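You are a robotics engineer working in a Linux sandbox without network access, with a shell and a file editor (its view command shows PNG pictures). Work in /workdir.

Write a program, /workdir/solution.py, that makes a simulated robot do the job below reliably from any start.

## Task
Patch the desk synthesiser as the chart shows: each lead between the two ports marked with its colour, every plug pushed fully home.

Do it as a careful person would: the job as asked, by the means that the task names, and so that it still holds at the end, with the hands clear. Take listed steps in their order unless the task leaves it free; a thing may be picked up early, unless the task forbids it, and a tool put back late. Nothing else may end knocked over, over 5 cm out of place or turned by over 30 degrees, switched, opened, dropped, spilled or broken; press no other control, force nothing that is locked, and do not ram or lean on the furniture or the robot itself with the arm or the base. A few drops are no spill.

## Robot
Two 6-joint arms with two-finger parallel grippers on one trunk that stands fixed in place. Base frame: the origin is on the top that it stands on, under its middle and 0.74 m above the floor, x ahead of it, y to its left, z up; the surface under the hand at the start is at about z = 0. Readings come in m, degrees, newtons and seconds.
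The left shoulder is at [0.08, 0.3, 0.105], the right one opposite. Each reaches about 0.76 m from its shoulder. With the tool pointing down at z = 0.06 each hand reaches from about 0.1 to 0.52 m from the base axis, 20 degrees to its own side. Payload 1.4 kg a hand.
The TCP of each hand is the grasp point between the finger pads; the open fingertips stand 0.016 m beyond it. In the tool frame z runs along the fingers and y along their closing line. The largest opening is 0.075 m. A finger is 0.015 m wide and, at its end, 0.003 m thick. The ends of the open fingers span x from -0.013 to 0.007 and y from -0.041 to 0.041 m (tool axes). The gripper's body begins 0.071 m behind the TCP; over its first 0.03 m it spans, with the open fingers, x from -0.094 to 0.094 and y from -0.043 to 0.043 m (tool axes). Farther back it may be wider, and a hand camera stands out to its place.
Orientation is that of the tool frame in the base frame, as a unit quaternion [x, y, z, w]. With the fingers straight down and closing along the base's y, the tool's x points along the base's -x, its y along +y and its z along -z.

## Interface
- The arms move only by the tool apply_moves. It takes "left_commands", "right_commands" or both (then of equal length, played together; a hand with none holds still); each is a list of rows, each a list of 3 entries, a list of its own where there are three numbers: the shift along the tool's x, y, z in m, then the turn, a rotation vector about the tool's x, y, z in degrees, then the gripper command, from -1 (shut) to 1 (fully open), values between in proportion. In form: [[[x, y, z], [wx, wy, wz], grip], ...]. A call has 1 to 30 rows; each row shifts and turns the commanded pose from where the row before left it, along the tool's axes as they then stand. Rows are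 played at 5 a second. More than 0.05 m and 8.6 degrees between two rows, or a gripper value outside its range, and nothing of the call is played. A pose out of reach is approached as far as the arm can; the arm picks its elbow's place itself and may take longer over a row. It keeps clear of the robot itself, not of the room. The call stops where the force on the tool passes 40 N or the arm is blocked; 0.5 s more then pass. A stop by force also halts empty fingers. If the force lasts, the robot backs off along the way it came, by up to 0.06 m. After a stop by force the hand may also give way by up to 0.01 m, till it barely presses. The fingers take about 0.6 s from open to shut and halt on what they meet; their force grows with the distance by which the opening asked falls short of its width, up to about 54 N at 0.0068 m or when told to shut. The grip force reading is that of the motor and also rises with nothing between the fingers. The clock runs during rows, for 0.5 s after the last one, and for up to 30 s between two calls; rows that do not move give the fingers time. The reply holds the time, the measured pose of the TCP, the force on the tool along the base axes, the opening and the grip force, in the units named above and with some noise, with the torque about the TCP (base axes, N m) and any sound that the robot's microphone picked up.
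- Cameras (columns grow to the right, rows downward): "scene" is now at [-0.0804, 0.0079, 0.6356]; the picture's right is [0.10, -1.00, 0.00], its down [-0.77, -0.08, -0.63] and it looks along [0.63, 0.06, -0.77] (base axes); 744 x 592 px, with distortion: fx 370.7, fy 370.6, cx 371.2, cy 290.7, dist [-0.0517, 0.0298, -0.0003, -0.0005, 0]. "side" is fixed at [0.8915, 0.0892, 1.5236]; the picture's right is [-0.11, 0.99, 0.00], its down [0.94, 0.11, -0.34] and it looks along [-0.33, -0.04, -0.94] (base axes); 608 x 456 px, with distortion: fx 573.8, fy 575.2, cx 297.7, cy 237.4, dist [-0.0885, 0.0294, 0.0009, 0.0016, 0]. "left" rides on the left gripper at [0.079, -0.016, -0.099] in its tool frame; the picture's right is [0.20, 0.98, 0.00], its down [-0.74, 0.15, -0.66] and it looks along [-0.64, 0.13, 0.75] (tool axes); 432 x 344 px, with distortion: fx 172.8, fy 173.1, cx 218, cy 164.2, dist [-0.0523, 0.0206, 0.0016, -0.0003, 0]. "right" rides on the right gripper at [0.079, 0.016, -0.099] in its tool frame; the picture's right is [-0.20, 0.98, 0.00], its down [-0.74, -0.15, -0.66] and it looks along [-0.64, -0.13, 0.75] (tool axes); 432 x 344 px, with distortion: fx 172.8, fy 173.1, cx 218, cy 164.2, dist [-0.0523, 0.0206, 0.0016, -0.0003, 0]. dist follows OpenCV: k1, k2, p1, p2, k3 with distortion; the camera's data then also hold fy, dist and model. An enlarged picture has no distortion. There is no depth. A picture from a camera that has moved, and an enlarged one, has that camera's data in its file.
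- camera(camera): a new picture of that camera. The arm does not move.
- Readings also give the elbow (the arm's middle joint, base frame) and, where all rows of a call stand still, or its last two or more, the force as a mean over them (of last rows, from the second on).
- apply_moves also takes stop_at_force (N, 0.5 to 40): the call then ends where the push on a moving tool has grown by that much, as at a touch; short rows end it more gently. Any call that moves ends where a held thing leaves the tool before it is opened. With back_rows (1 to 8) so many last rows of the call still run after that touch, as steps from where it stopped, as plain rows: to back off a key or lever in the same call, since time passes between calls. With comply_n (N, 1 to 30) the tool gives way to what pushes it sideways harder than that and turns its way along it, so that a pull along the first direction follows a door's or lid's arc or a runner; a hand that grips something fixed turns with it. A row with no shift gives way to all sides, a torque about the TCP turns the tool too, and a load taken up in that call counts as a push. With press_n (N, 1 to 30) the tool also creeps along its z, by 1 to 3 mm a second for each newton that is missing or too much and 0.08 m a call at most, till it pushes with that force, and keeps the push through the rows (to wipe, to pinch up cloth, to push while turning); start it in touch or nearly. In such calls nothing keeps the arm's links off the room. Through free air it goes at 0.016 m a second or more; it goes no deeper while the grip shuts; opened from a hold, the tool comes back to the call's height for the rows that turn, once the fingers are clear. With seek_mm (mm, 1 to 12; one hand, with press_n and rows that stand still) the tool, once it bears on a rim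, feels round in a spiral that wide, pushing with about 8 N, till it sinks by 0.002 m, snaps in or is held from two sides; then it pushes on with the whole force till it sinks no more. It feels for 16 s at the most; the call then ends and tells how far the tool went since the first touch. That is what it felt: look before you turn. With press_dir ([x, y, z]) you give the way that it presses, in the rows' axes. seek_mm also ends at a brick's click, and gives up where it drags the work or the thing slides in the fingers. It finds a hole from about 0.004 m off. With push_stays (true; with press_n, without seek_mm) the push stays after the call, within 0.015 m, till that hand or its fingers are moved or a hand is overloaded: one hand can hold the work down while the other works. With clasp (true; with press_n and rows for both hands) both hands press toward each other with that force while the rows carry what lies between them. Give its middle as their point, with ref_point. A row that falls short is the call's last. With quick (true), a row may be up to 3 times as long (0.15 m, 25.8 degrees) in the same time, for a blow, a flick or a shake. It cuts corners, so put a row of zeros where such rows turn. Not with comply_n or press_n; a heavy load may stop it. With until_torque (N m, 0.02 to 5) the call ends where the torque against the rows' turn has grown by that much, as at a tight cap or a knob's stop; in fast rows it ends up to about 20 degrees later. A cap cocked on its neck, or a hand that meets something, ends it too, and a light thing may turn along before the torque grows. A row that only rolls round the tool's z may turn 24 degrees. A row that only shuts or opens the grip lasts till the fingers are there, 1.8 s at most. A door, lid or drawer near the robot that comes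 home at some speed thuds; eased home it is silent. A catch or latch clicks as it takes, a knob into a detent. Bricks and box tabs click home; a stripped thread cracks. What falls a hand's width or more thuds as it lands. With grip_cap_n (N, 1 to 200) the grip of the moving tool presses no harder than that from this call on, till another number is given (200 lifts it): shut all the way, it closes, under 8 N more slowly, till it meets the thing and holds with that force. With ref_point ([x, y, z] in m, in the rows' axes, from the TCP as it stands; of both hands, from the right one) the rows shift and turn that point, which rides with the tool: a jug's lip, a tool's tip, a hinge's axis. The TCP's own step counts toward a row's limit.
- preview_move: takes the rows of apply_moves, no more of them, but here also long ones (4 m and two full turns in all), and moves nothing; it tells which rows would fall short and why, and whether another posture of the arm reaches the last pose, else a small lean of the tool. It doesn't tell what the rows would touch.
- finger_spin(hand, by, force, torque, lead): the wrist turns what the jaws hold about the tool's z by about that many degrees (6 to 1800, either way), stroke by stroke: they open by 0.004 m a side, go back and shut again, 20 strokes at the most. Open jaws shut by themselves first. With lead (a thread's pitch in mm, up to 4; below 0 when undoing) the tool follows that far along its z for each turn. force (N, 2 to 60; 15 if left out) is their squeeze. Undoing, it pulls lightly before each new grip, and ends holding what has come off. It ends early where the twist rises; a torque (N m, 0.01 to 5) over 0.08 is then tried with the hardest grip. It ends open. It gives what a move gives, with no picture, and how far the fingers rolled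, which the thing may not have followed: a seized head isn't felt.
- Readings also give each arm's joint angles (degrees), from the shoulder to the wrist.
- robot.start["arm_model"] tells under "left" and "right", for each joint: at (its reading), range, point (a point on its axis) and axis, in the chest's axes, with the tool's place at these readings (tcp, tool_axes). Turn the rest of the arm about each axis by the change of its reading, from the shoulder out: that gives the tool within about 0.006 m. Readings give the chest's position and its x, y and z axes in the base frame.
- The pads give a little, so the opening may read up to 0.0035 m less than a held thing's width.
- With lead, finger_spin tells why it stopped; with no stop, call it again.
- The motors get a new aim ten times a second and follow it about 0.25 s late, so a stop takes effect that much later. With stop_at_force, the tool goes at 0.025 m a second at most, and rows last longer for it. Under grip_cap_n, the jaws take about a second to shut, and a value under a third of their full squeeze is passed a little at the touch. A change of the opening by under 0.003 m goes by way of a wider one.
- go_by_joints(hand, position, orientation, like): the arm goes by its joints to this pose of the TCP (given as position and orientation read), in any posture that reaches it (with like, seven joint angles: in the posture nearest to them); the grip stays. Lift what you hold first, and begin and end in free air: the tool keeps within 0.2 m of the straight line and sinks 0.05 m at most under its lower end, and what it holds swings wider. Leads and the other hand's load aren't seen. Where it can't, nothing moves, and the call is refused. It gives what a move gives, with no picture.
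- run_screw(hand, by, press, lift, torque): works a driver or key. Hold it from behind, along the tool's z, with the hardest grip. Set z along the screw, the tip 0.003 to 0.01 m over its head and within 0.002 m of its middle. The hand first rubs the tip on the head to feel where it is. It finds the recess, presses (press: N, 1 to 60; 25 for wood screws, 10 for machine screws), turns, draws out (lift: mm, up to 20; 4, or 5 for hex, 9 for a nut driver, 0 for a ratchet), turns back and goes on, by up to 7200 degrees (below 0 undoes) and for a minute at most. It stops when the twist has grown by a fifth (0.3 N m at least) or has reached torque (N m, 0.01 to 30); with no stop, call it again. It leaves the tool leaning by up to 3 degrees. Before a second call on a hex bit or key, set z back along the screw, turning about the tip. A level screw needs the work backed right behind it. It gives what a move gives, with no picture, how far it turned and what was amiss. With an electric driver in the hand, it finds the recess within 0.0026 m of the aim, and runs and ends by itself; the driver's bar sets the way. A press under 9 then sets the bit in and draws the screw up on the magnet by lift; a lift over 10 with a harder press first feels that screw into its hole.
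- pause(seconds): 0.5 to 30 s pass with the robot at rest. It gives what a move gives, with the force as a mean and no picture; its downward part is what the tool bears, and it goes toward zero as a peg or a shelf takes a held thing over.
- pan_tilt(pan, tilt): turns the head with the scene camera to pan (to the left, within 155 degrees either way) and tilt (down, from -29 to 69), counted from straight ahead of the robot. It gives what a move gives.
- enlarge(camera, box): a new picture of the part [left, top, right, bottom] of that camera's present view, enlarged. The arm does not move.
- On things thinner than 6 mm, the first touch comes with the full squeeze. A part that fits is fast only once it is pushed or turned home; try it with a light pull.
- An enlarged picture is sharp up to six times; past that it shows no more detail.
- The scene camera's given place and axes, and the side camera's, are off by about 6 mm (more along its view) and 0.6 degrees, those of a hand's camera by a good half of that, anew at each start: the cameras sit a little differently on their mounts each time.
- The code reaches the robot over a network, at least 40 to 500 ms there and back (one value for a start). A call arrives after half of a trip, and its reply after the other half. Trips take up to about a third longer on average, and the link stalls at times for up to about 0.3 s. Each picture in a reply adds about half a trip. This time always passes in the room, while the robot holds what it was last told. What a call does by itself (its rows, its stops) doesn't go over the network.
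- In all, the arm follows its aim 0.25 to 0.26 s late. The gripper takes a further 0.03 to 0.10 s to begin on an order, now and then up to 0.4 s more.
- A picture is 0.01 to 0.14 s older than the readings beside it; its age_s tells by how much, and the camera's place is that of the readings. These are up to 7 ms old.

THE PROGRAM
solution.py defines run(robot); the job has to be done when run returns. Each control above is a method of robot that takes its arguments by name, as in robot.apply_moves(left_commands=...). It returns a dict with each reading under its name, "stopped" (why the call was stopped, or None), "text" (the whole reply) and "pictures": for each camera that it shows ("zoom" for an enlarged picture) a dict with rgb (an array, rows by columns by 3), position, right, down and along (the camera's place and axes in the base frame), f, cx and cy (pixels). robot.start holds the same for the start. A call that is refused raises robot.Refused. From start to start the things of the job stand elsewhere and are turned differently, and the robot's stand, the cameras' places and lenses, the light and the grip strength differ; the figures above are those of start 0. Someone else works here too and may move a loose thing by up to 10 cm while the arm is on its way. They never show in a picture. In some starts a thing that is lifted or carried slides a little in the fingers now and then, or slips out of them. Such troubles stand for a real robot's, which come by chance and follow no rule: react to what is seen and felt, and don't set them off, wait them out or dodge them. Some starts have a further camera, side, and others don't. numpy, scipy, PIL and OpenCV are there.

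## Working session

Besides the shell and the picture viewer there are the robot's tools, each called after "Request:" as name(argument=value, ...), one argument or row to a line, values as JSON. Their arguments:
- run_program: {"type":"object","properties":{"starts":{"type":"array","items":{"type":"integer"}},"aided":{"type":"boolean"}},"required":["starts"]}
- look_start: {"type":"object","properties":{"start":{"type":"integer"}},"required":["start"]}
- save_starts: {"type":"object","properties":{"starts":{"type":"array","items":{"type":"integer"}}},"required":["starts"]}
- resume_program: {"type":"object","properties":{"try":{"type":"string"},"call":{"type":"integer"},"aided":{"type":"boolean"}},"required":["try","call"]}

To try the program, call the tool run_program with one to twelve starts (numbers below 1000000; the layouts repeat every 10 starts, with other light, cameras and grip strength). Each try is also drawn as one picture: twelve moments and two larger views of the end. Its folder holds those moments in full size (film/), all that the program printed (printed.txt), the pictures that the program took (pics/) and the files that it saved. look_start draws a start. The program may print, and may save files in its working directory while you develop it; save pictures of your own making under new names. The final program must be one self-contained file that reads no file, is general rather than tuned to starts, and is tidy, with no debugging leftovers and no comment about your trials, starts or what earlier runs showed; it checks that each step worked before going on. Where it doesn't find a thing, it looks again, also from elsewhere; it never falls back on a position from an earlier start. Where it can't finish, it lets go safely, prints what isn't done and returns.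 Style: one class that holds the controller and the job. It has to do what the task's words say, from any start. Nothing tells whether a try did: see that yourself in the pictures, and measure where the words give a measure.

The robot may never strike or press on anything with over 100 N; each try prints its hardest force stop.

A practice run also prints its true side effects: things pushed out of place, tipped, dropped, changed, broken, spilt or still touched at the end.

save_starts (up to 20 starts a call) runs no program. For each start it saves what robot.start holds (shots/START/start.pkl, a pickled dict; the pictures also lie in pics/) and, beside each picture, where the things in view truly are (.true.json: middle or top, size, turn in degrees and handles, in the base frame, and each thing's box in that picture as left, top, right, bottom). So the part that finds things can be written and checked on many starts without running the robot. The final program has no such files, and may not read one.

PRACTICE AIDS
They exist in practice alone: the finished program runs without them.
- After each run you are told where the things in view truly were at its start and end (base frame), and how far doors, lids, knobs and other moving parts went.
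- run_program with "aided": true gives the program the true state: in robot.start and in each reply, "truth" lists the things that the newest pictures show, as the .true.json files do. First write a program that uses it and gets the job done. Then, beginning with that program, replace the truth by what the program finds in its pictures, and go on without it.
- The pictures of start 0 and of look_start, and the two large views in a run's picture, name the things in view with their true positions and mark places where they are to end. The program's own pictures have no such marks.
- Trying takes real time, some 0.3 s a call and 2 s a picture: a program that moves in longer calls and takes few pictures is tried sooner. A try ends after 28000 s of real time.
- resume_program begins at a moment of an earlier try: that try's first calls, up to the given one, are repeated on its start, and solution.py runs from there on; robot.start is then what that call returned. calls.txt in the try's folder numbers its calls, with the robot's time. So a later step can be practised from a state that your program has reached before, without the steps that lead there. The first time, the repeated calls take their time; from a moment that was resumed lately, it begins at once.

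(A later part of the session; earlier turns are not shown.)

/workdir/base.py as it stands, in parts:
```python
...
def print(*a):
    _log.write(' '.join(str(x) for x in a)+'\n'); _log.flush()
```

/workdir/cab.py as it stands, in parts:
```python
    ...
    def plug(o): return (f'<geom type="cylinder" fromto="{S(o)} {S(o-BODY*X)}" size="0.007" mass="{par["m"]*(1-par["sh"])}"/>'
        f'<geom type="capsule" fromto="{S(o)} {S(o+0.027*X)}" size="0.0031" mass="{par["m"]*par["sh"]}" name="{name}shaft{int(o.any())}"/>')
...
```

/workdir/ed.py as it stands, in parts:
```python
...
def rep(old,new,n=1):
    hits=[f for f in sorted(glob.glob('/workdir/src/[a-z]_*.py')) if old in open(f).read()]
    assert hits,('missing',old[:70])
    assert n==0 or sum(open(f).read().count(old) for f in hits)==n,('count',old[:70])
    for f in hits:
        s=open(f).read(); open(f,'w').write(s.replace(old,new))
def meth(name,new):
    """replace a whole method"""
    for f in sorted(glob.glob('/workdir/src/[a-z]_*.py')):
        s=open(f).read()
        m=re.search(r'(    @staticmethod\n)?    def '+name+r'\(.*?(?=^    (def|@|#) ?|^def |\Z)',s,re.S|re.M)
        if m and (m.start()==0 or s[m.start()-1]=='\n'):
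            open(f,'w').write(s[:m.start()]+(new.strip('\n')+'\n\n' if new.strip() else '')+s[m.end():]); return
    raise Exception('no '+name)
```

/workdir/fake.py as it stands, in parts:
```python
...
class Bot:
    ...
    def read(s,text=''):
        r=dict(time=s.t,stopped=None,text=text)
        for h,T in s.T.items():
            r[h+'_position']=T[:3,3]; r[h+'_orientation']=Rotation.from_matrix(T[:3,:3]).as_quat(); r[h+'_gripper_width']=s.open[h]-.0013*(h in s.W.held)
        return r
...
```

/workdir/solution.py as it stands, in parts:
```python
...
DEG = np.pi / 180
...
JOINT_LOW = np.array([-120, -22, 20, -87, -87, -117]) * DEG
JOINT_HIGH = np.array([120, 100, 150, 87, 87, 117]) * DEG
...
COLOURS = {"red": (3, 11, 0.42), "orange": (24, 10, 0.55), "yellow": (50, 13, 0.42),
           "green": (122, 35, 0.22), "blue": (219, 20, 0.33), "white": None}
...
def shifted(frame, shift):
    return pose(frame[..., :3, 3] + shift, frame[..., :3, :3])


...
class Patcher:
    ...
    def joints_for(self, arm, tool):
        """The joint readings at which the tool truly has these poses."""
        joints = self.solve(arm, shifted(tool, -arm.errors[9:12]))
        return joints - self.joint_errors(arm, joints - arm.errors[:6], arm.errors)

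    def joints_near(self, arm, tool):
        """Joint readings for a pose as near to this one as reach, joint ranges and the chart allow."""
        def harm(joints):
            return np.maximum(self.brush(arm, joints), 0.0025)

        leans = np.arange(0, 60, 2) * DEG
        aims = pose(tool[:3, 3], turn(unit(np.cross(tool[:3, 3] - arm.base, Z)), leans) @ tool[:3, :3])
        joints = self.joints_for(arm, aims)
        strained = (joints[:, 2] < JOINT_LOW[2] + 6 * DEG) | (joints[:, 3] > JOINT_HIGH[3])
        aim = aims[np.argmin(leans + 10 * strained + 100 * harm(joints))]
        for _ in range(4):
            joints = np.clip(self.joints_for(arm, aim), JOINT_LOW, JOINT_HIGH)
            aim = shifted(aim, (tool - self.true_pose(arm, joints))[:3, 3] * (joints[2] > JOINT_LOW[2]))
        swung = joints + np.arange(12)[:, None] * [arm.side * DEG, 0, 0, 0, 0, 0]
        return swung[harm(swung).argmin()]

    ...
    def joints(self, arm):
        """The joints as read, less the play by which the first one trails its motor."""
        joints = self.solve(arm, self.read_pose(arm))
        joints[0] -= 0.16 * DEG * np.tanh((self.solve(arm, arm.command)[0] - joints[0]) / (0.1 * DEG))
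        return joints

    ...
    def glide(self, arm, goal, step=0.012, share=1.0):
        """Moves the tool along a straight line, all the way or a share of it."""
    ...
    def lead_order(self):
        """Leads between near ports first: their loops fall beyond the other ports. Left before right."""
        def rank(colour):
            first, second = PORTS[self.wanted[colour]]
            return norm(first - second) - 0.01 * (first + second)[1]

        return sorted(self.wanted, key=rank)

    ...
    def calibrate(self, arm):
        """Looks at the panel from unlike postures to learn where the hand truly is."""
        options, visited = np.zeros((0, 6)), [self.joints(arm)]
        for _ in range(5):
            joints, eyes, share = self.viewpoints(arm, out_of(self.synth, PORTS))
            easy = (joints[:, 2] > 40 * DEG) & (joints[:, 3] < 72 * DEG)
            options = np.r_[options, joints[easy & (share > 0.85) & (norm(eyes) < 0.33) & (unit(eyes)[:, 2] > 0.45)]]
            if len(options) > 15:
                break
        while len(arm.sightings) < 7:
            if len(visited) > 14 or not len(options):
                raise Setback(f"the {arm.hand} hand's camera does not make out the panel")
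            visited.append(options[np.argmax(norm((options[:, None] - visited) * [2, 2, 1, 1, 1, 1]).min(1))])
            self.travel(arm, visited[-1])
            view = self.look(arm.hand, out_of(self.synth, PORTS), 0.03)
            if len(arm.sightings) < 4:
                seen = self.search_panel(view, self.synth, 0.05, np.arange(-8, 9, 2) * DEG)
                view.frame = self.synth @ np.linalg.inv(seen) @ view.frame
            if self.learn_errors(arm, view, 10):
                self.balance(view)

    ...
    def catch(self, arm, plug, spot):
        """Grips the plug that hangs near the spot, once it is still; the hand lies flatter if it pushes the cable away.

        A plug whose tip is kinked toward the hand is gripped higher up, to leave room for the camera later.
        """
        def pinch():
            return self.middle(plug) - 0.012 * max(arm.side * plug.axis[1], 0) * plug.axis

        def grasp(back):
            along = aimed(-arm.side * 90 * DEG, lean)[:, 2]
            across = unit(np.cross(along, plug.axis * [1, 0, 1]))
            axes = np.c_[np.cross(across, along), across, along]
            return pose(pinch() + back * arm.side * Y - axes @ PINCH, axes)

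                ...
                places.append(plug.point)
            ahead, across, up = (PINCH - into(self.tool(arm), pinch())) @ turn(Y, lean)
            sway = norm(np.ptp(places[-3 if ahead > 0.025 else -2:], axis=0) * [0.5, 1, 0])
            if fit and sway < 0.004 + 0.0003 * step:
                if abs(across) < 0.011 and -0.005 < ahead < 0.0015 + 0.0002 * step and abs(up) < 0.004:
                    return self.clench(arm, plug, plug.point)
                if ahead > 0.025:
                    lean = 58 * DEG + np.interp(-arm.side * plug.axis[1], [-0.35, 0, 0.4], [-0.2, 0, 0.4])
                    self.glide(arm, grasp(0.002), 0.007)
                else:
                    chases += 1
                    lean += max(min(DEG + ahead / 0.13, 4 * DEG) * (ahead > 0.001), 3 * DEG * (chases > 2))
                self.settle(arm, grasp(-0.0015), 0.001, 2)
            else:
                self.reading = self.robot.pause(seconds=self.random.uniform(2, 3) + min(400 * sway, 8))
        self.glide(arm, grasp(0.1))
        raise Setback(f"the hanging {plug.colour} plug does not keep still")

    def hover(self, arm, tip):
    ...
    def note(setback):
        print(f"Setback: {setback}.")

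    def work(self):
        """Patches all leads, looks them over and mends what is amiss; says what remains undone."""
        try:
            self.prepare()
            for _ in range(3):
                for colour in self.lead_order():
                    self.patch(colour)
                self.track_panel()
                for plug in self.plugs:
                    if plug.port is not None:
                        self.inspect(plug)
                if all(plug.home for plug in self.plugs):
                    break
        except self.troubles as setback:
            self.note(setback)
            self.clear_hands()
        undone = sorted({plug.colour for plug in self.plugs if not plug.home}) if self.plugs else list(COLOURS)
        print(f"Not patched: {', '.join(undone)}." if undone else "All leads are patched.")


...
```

View /workdir/tmp/o.png

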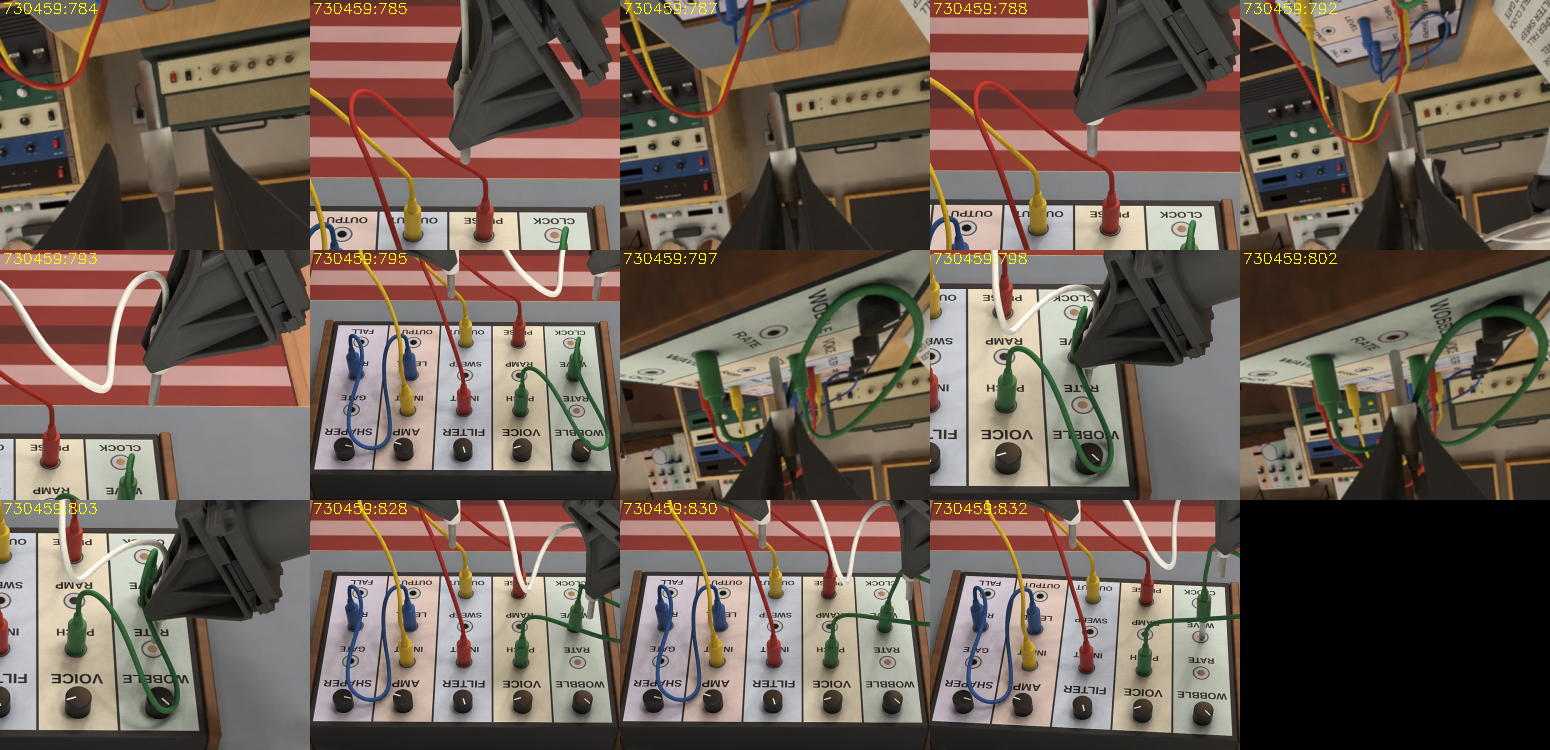

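```bash
cd /workdir; cat > tmp/r3.py <<'E'
import glob,re,numpy as np
for f in sorted(glob.glob('runs/03[5-8]_*/log.txt')):
    cr=np.zeros(15); col=None; want=None; sl=None; out=[]
    for l in open(f):
        if l.startswith('chart') and 'red' in l:
            want={k:list(map(int,re.findall(r'\((\d+)\)|(?<![a-z(\d])(\d+)',v) and re.findall(r'\d+',v.replace('np.int64','')))) for k,v in re.findall(r"'(\w+)': \[([^\]]*)\]",l)}
        if 'crowding' in l: cr=np.array(l.split('[')[1].split(']')[0].split(),float)
        if '] advance' in l: col=l.split()[-1]
        if '      held' in l: sl=re.search(r'slant (\S+)',l).group(1)
        if '] enter' in l:
            p=int(l.split()[-1])
            if want and p not in want[col]: out.append(f'{col[:3]}{l.split()[-2][0]}{p}(s{float(sl):.0f},c{cr[p]:.1f})')
        if 'MOVED' in l: out.append('MOVED')
        if '] hand_over' in l: out.append('HO')
        if 'SETBACK' in l: out.append('SB:'+l.split('SETBACK')[1].strip()[-18:])
    print(f.split('/')[1][:3],f.split('/')[1][9:],' '.join(out))
print(want)
E
python3 tmp/r3.py
```

```text
035 30 blur3(s58,c0.0) HO HO whir2(s58,c0.0)
035 31 blur3(s57,c0.0) HO yelr0(s50,c0.0) whir0(s59,c0.0)
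035 32 SB:from the left hand blur4(s58,c0.0) HO SB:rom the right hand whir2(s57,c0.0) SB:w the measured one HO HO HO HO HO HO HO HO HO HO HO HO HO HO HO HO HO SB:from the left hand
035 33 blur3(s56,c0.0) SB:lead was not found SB:lead was not found whir2(s58,c0.0)
035 34 blur4(s58,c0.0) SB:rom the right hand SB:lead was not found SB:lead was not found SB:lead was not found SB:lead was not found SB:lead was not found SB:lead was not found SB:lead was not found SB:rom the right hand SB:lead was not found SB:lead was not found SB:lead was not found
035 35 blur6(s57,c0.0) HO grel12(s58,c0.0) yelr2(s54,c0.0) redl12(s63,c0.0) HO whir0(s55,c0.0)
035 36 blur4(s58,c0.0) SB:rom the right hand HO HO HO HO HO HO HO HO HO HO HO grer0(s70,c0.0) SB:from the left hand SB:lead was not found SB:onger where it was SB:onger where it was SB:lead was not found SB:onger where it was SB:lead was not found SB:lead was not found
035 37 blur4(s58,c0.0) HO whir2(s58,c0.0)
035 38 blur4(s58,c0.0) HO grel9(s57,c0.0) SB:rom the right hand HO yelr2(s70,c0.0) SB:rom the right hand whir2(s58,c0.0)
035 40 blur3(s59,c0.0) HO SB:oes not keep still HO whir0(s57,c0.0)
035 41 blur0(s59,c0.0) HO SB:oes not keep still SB:oes not keep still SB:oes not keep still
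035 45 blur3(s60,c0.0) HO grel12(s58,c0.0) redl12(s59,c0.0) HO whir0(s58,c0.0)
036 50 blur3(s60,c0.0) HO yelr2(s56,c0.0) HO whir4(s58,c0.0) whil12(s59,c0.0) oral11(s57,c0.0) orar4(s58,c0.0)
036 51 blur3(s60,c0.0) HO yelr0(s56,c0.0) SB:hort: out of reach whir0(s58,c0.0) orar0(s58,c0.0)
036 52 blur6(s58,c0.0) HO yelr2(s56,c0.0) SB:kew in the fingers SB:kew in the fingers SB:kew in the fingers HO SB:oes not keep still SB:oes not keep still SB:oes not keep still SB:oes not keep still SB:oes not keep still oral11(s55,c0.0) SB:kew in the fingers
036 53 blur3(s58,c0.0) yelr2(s56,c0.0) HO whir0(s58,c0.0) whil12(s60,c0.0) oral0(s53,c0.0) orar4(s62,c0.0) MOVED MOVED SB:t go into its port orar0(s40,c0.0) MOVED MOVED MOVED MOVED SB:back from its port MOVED MOVED MOVED MOVED MOVED SB:back from its port MOVED MOVED MOVED MOVED MOVED SB:back from its port MOVED MOVED
036 54 blur6(s61,c0.0) grel9(s59,c0.0) yelr2(s55,c0.0) HO SB:kew in the fingers SB:kew in the fingers SB:kew in the fingers HO SB:etween the fingers SB:w the measured one SB:hort: out of reach SB:etween the fingers whil12(s56,c0.0) SB:w the measured one SB:hort: out of reach
036 55 blur9(s59,c0.0) MOVED HO grel9(s58,c0.0) yelr2(s56,c0.0) redl12(s58,c0.0) HO whir4(s58,c0.0) SB:kew in the fingers SB:kew in the fingers SB:kew in the fingers HO SB:plug does not show SB:plug does not show SB:plug does not show SB:plug does not show SB:kew in the fingers SB:o hand can take it
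036 56 blur6(s60,c0.0) grel9(s60,c0.0) yelr2(s59,c0.0) whir12(s59,c0.0) oral11(s58,c0.0)
036 57 blur6(s61,c0.0) yelr2(s56,c0.0) HO whir4(s58,c0.0) whil12(s59,c0.0) oral11(s56,c0.0) orar4(s58,c0.0) SB:t go into its port orar0(s46,c0.0) SB:t go into its port orar0(s40,c0.0)
036 58 blur4(s57,c0.0) HO grel9(s58,c0.0) yelr2(s56,c0.0) SB:oes not keep still whir2(s58,c0.0) SB:w the measured one MOVED MOVED MOVED SB:oes not keep still whil12(s56,c0.0) MOVED SB:back from its port whil12(s55,c0.0) SB:back from its port whil11(s56,c0.0) SB:w the measured one SB:plug does not show SB:plug does not show MOVED MOVED MOVED MOVED MOVED MOVED MOVED MOVED SB: ports do not show
036 59 blur3(s58,c0.0) blur3(s56,c0.0) MOVED HO yelr0(s56,c0.0) SB:oes not keep still whir0(s58,c0.0) HO SB:plug does not show SB:plug does not show SB:plug does not show SB:plug does not show orar0(s68,c0.0) SB:oes not keep still
036 61 blur3(s59,c0.0) HO yelr0(s56,c0.0) whir0(s58,c0.0) oral0(s56,c0.0) orar4(s61,c0.0) MOVED SB:back from its port MOVED
036 68 blur4(s58,c0.0) HO grel9(s58,c0.0) yelr2(s55,c0.0) SB:s not show clearly SB:etween the fingers whir2(s58,c0.0) whil12(s53,c0.0) oral11(s52,c0.0) SB:t go into its port orar0(s59,c0.0) SB:t go into its port
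037 59 blur4(s59,c0.0) HO yelr2(s56,c0.0) SB:etween the fingers
037 60 blur4(s60,c0.0) HO yelr2(s56,c0.0) HO whir2(s58,c0.0)
037 62 blur4(s58,c0.0) HO grel9(s57,c0.0) yelr2(s56,c0.0) SB:o hand can take it whir2(s59,c0.0)
037 63 blur3(s58,c0.0) yelr2(s56,c0.0) HO whir2(s58,c0.0)
037 64 blur4(s60,c0.0) yelr2(s56,c0.0) HO whir2(s66,c0.0)
037 65 HO blur4(s60,c0.0) HO grel9(s58,c0.0) MOVED SB:back from its port MOVED grer0(s47,c0.0) MOVED SB:back from its port MOVED grer4(s46,c0.0) MOVED SB:back from its port SB:w the measured one MOVED SB:oes not keep still SB:oes not keep still HO HO SB:oes not keep still SB:oes not keep still SB:lead was not found
037 66 blur4(s59,c0.0) grel9(s58,c0.0) yelr2(s56,c0.0) whir0(s59,c0.0)
037 67 blur4(s58,c0.0) yelr2(s56,c0.0) HO SB:etween the fingers whir2(s58,c0.0) SB:oes not keep still SB:oes not keep still SB:oes not keep still SB:oes not keep still SB:oes not keep still
037 69 blur4(s58,c0.0) HO yelr2(s56,c0.0) whir2(s58,c0.0)
037 71 blur3(s58,c0.0) HO yelr0(s56,c0.0) SB:oes not keep still whir0(s58,c0.0)
037 75 blur4(s58,c0.0) HO yelr2(s55,c0.0) redl12(s63,c0.0) redl12(s61,c0.0) HO whir0(s58,c0.0)
037 78 blur4(s58,c0.0) HO grel9(s58,c0.0) yelr2(s56,c0.0) whir2(s59,c0.0)
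038 80 blur3(s59,c0.0) HO yelr5(s56,c0.0) HO whir2(s58,c2.6)
038 81 blur3(s58,c0.0) HO yelr0(s53,c0.6) whir0(s56,c0.6)
038 82 HO blur4(s58,c0.0) HO grel6(s58,c0.0) yelr5(s56,c0.0) SB:o hand can take it whir2(s57,c3.3)
038 83 blur3(s58,c0.0) yelr5(s55,c0.0) SB:o hand can take it whir2(s58,c2.6)
038 84 blur4(s58,c0.0) grel6(s59,c0.0) yelr5(s56,c0.2) SB:oes not keep still SB:oes not keep still SB:oes not keep still HO whir2(s58,c2.5)
038 85 blur4(s60,c0.0) HO grel6(s59,c0.0) yelr5(s55,c0.0) HO whir2(s58,c3.7)
038 86 blur4(s58,c0.0) grel6(s59,c0.0) yelr5(s56,c0.0) whir0(s58,c1.9)
038 87 blur4(s59,c0.0) yelr0(s59,c0.6) HO whir0(s58,c2.2)
038 88 blur4(s58,c0.0) HO grel6(s58,c0.0) yelr5(s56,c1.2) whir0(s58,c2.6)
038 89 blur4(s60,c0.0) HO yelr5(s56,c0.1) whir2(s60,c2.5)
038 95 blur4(s58,c0.0) HO grel6(s58,c0.0) yelr5(s55,c0.0) redl12(s64,c2.5) HO whir2(s57,c1.8)
038 97 blur4(s59,c0.0) yelr0(s56,c0.7) HO whir0(s58,c0.7)
{'red': [5, 6], 'orange': [2, 12], 'yellow': [8, 9], 'green': [3, 1], 'blue': [10, 13], 'white': [14, 7]}
```

```bash
cd /workdir; cat ed.py | head -30; cat > tmp/p11.py <<'E'
import glob
def rep(a,b):
    fs=[f for f in glob.glob('/workdir/src/[a-z]_*.py') if a in open(f).read()]
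    assert len(fs)==1,(a,fs); s=open(fs[0]).read(); assert s.count(a)==1,a
    open(fs[0],'w').write(s.replace(a,b))
rep('''    def joints_near(self, arm, tool):
''','''    @staticmethod
    def strained(joints):
        """Whether the elbow is nearly straight, or the wrist bent beyond its range."""
        return (joints[..., 2] < JOINT_LOW[2] + 6 * DEG) | (joints[..., 3] > JOINT_HIGH[3])

    def joints_near(self, arm, tool):
''')
rep('''        strained = (joints[:, 2] < JOINT_LOW[2] + 6 * DEG) | (joints[:, 3] > JOINT_HIGH[3])
        aim = aims[np.argmin(leans + 10 * strained + 100 * harm(joints))]
''','''        aim = aims[np.argmin(leans + 10 * self.strained(joints) + 100 * harm(joints))]
''')
rep('''                    self.glide(arm, grasp(0.002), 0.007)
                else:
                    chases += 1
                    lean += max(min(DEG + ahead / 0.13, 4 * DEG) * (ahead > 0.001), 3 * DEG * (chases > 2))
''','''                else:
                    chases += 1
                    lean += max(min(DEG + ahead / 0.13, 4 * DEG) * (ahead > 0.001), 3 * DEG * (chases > 2))
                while lean < 80 * DEG and self.strained(self.joints_for(arm, shifted(grasp(0), 0.005 * Z))):
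                    lean += DEG
                if ahead > 0.025:
                    self.glide(arm, grasp(0.002), 0.007)
''')
rep('''        """Grips the plug that hangs near the spot, once it is still; the hand lies flatter if it pushes the cable away.

''','''        """Grips the plug that hangs near the spot, once it is still.

        The hand lies flatter if it pushes the cable away, or if the wrist cannot bend so far.
''')
rep('''    def work(self):
''','''    def undone(self):
        """Names the colours of the leads that are not patched."""
        done = {plug.colour for plug in self.plugs if plug.home and plug.mate.home}
        return ", ".join(colour for colour in self.wanted or COLOURS if colour not in done)

    def work(self):
''')
rep('''            for _ in range(3):
                for colour in self.lead_order():''','''            for _ in range(5):
                for colour in self.lead_order():''')
rep('''                if all(plug.home for plug in self.plugs):
                    break
''','''                if not self.undone():
                    break
                self.note(f"the check finds plugs that are not home: {self.undone()}")
''')
rep('''        undone = sorted({plug.colour for plug in self.plugs if not plug.home}) if self.plugs else list(COLOURS)
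        print(f"Not patched: {', '.join(undone)}." if undone else "All leads are patched.")
''','''        print(f"Not patched: {self.undone()}." if self.undone() else "All leads are patched.")
''')
E
python3 tmp/p11.py && cat src/[a-z]_*.py > solution.py && python3 -m py_compile solution.py && diff solution_v10.txt solution.py; awk 'length>120' solution.py; sed -n '/def read_chart/,/def trace_chart/p;/def study_chart/,/# Finding the leads/p' solution.py; rm -rf runs/03[5-9]_*/pics; df -h . | tail -1
```

```text
import re,glob
def rep(old,new,n=1):
    hits=[f for f in sorted(glob.glob('/workdir/src/[a-z]_*.py')) if old in open(f).read()]
    assert hits,('missing',old[:70])
    assert n==0 or sum(open(f).read().count(old) for f in hits)==n,('count',old[:70])
    for f in hits:
        s=open(f).read(); open(f,'w').write(s.replace(old,new))
def meth(name,new):
    """replace a whole method"""
    for f in sorted(glob.glob('/workdir/src/[a-z]_*.py')):
        s=open(f).read()
        m=re.search(r'(    @staticmethod\n)?    def '+name+r'\(.*?(?=^    (def|@|#) ?|^def |\Z)',s,re.S|re.M)
        if m and (m.start()==0 or s[m.start()-1]=='\n'):
            open(f,'w').write(s[:m.start()]+(new.strip('\n')+'\n\n' if new.strip() else '')+s[m.end():]); return
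    raise Exception('no '+name)
232a233,237
>     @staticmethod
>     def strained(joints):
>         """Whether the elbow is nearly straight, or the wrist bent beyond its range."""
>         return (joints[..., 2] < JOINT_LOW[2] + 6 * DEG) | (joints[..., 3] > JOINT_HIGH[3])
> 
241,242c246
<         strained = (joints[:, 2] < JOINT_LOW[2] + 6 * DEG) | (joints[:, 3] > JOINT_HIGH[3])
<         aim = aims[np.argmin(leans + 10 * strained + 100 * harm(joints))]
---
>         aim = aims[np.argmin(leans + 10 * self.strained(joints) + 100 * harm(joints))]
1445c1449
<         """Grips the plug that hangs near the spot, once it is still; the hand lies flatter if it pushes the cable away.
---
>         """Grips the plug that hangs near the spot, once it is still.
1446a1451
>         The hand lies flatter if it pushes the cable away, or if the wrist cannot bend so far.
1482d1486
<                     self.glide(arm, grasp(0.002), 0.007)
1485a1490,1493
>                 while lean < 80 * DEG and self.strained(self.joints_for(arm, shifted(grasp(0), 0.005 * Z))):
>                     lean += DEG
>                 if ahead > 0.025:
>                     self.glide(arm, grasp(0.002), 0.007)
1789a1798,1802
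>     def undone(self):
>         """Names the colours of the leads that are not patched."""
>         done = {plug.colour for plug in self.plugs if plug.home and plug.mate.home}
>         return ", ".join(colour for colour in self.wanted or COLOURS if colour not in done)
> 
1794c1807
<             for _ in range(3):
---
>             for _ in range(5):
1801c1814
<                 if all(plug.home for plug in self.plugs):
---
>                 if not self.undone():
1802a1816
>                 self.note(f"the check finds plugs that are not home: {self.undone()}")
1806,1807c1820
<         undone = sorted({plug.colour for plug in self.plugs if not plug.home}) if self.plugs else list(COLOURS)
<         print(f"Not patched: {', '.join(undone)}." if undone else "All leads are patched.")
---
>         print(f"Not patched: {self.undone()}." if self.undone() else "All leads are patched.")
    def read_chart(self, view):
        """Finds the chart in a view and notes the colour that it gives each port."""
        step, fits = 0.001, []
        for x, yaw in itertools.product(np.arange(0.2, 0.33, 0.012), np.arange(-12, 13, 3) * DEG):
            sheet = pose([x, 0, 0], turn(Z, yaw) @ SHEET_AXES) @ pose([-0.15, 0, 0])
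            response = self.widened(self.dot_response(view, sheet, (0.15, 0.32), step))
            score, shift = self.best_shift(itertools.repeat(response), SHEET_DOTS + 0.15 * X, step)
            fits.append((score - abs(shift[0]), sheet @ pose(shift + 0.15 * X)))
        sheet = max(fits, key=lambda fit: fit[0])[1]
        spots, scores = [], []
        for spot in SHEET_DOTS:
            response = self.dot_response(view, sheet @ pose(spot), (0.018, 0.018), step / 2)
            index = np.unravel_index(response.argmax(), response.shape)
            spots.append(spot + np.append(np.subtract(index, len(response) // 2) * step / 2, 0))
            scores.append(response.max())
        pixels = project(view, out_of(sheet, np.array(spots)))

        def standing(place):
            return pose([*place[:2], 0], turn(Z, place[2]) @ SHEET_AXES)

        fit = least_squares(lambda place: (project(view, out_of(standing(place), SHEET_DOTS)) - pixels).ravel(),
                            [*sheet[:2, 3], 0], loss="soft_l1")
        if min(scores[:15]) < 0.3 or np.median(abs(fit.fun)) > 2.5:
            return False
        patch = grid([-1, 0, 1], [-1, 0, 1], [0]).reshape(-1, 3) * 0.003
        spots = np.array(spots)[:, None] + patch
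        fill = np.median(sample(view, view.rgb, out_of(sheet, spots)), 1)
        beside = np.concatenate([spots + 0.018 * Y, spots - 0.018 * Y], 1)
        paper = np.percentile(sample(view, view.rgb, out_of(sheet, beside)).mean(-1), 70, axis=1)
        likeness = np.array([self.colour_map(fill[None], colour, 2)[0] for colour in COLOURS])
        likeness[-1] *= ramp(fill.mean(1) / (paper + 0.001), 0.8, 1.2)
        rows, ports = linear_sum_assignment(np.repeat(likeness[:, :15], 2, 0), maximize=True)
        if likeness[rows // 2, ports].min() < 0.1:
            return False
        self.chart = standing(fit.x)
        self.wanted = dict(zip(COLOURS, ports.reshape(-1, 2).tolist()))
        return True

    def trace_chart(self):
    def study_chart(self):
        """Reads the chart, which stands between the arms and faces away from the head."""
        targets = out_of(self.chart, grid([-0.22, -0.155, -0.09], np.linspace(-0.23, 0.11, 7), [0]).reshape(-1, 3))
        for attempt in range(8):
            arm = self.arms["right" if attempt % 2 else "left"]
            with contextlib.suppress(Setback):
                options, eyes, share = self.viewpoints(arm, targets)
                self.travel(arm, options[np.argmax(3 * share + unit(eyes) @ SHEET_AXES[:, 2])])
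                self.read_chart(self.look(arm.hand, targets))
            self.rest(arm)
            if self.wanted:
                return self.trace_chart()
        raise Setback("the chart could not be read")

    def prepare(self):
        self.find_panel()
        for arm in self.arms.values():
            arm.grip = -0.9
            self.rest(arm)
        for arm in self.arms.values():
            self.calibrate(arm)
            self.rest(arm)
        self.study_chart()
        for colour in self.wanted:
            ends = [SimpleNamespace(colour=colour, point=None, axis=None, port=None, goal=None,
                                    home=False, pushes=0, draws=[]) for _ in range(2)]
            ends[0].mate, ends[1].mate = ends[::-1]
            self.plugs += ends

    # Finding the leads
/dev/vda        252G   32G   50G  39% /
```

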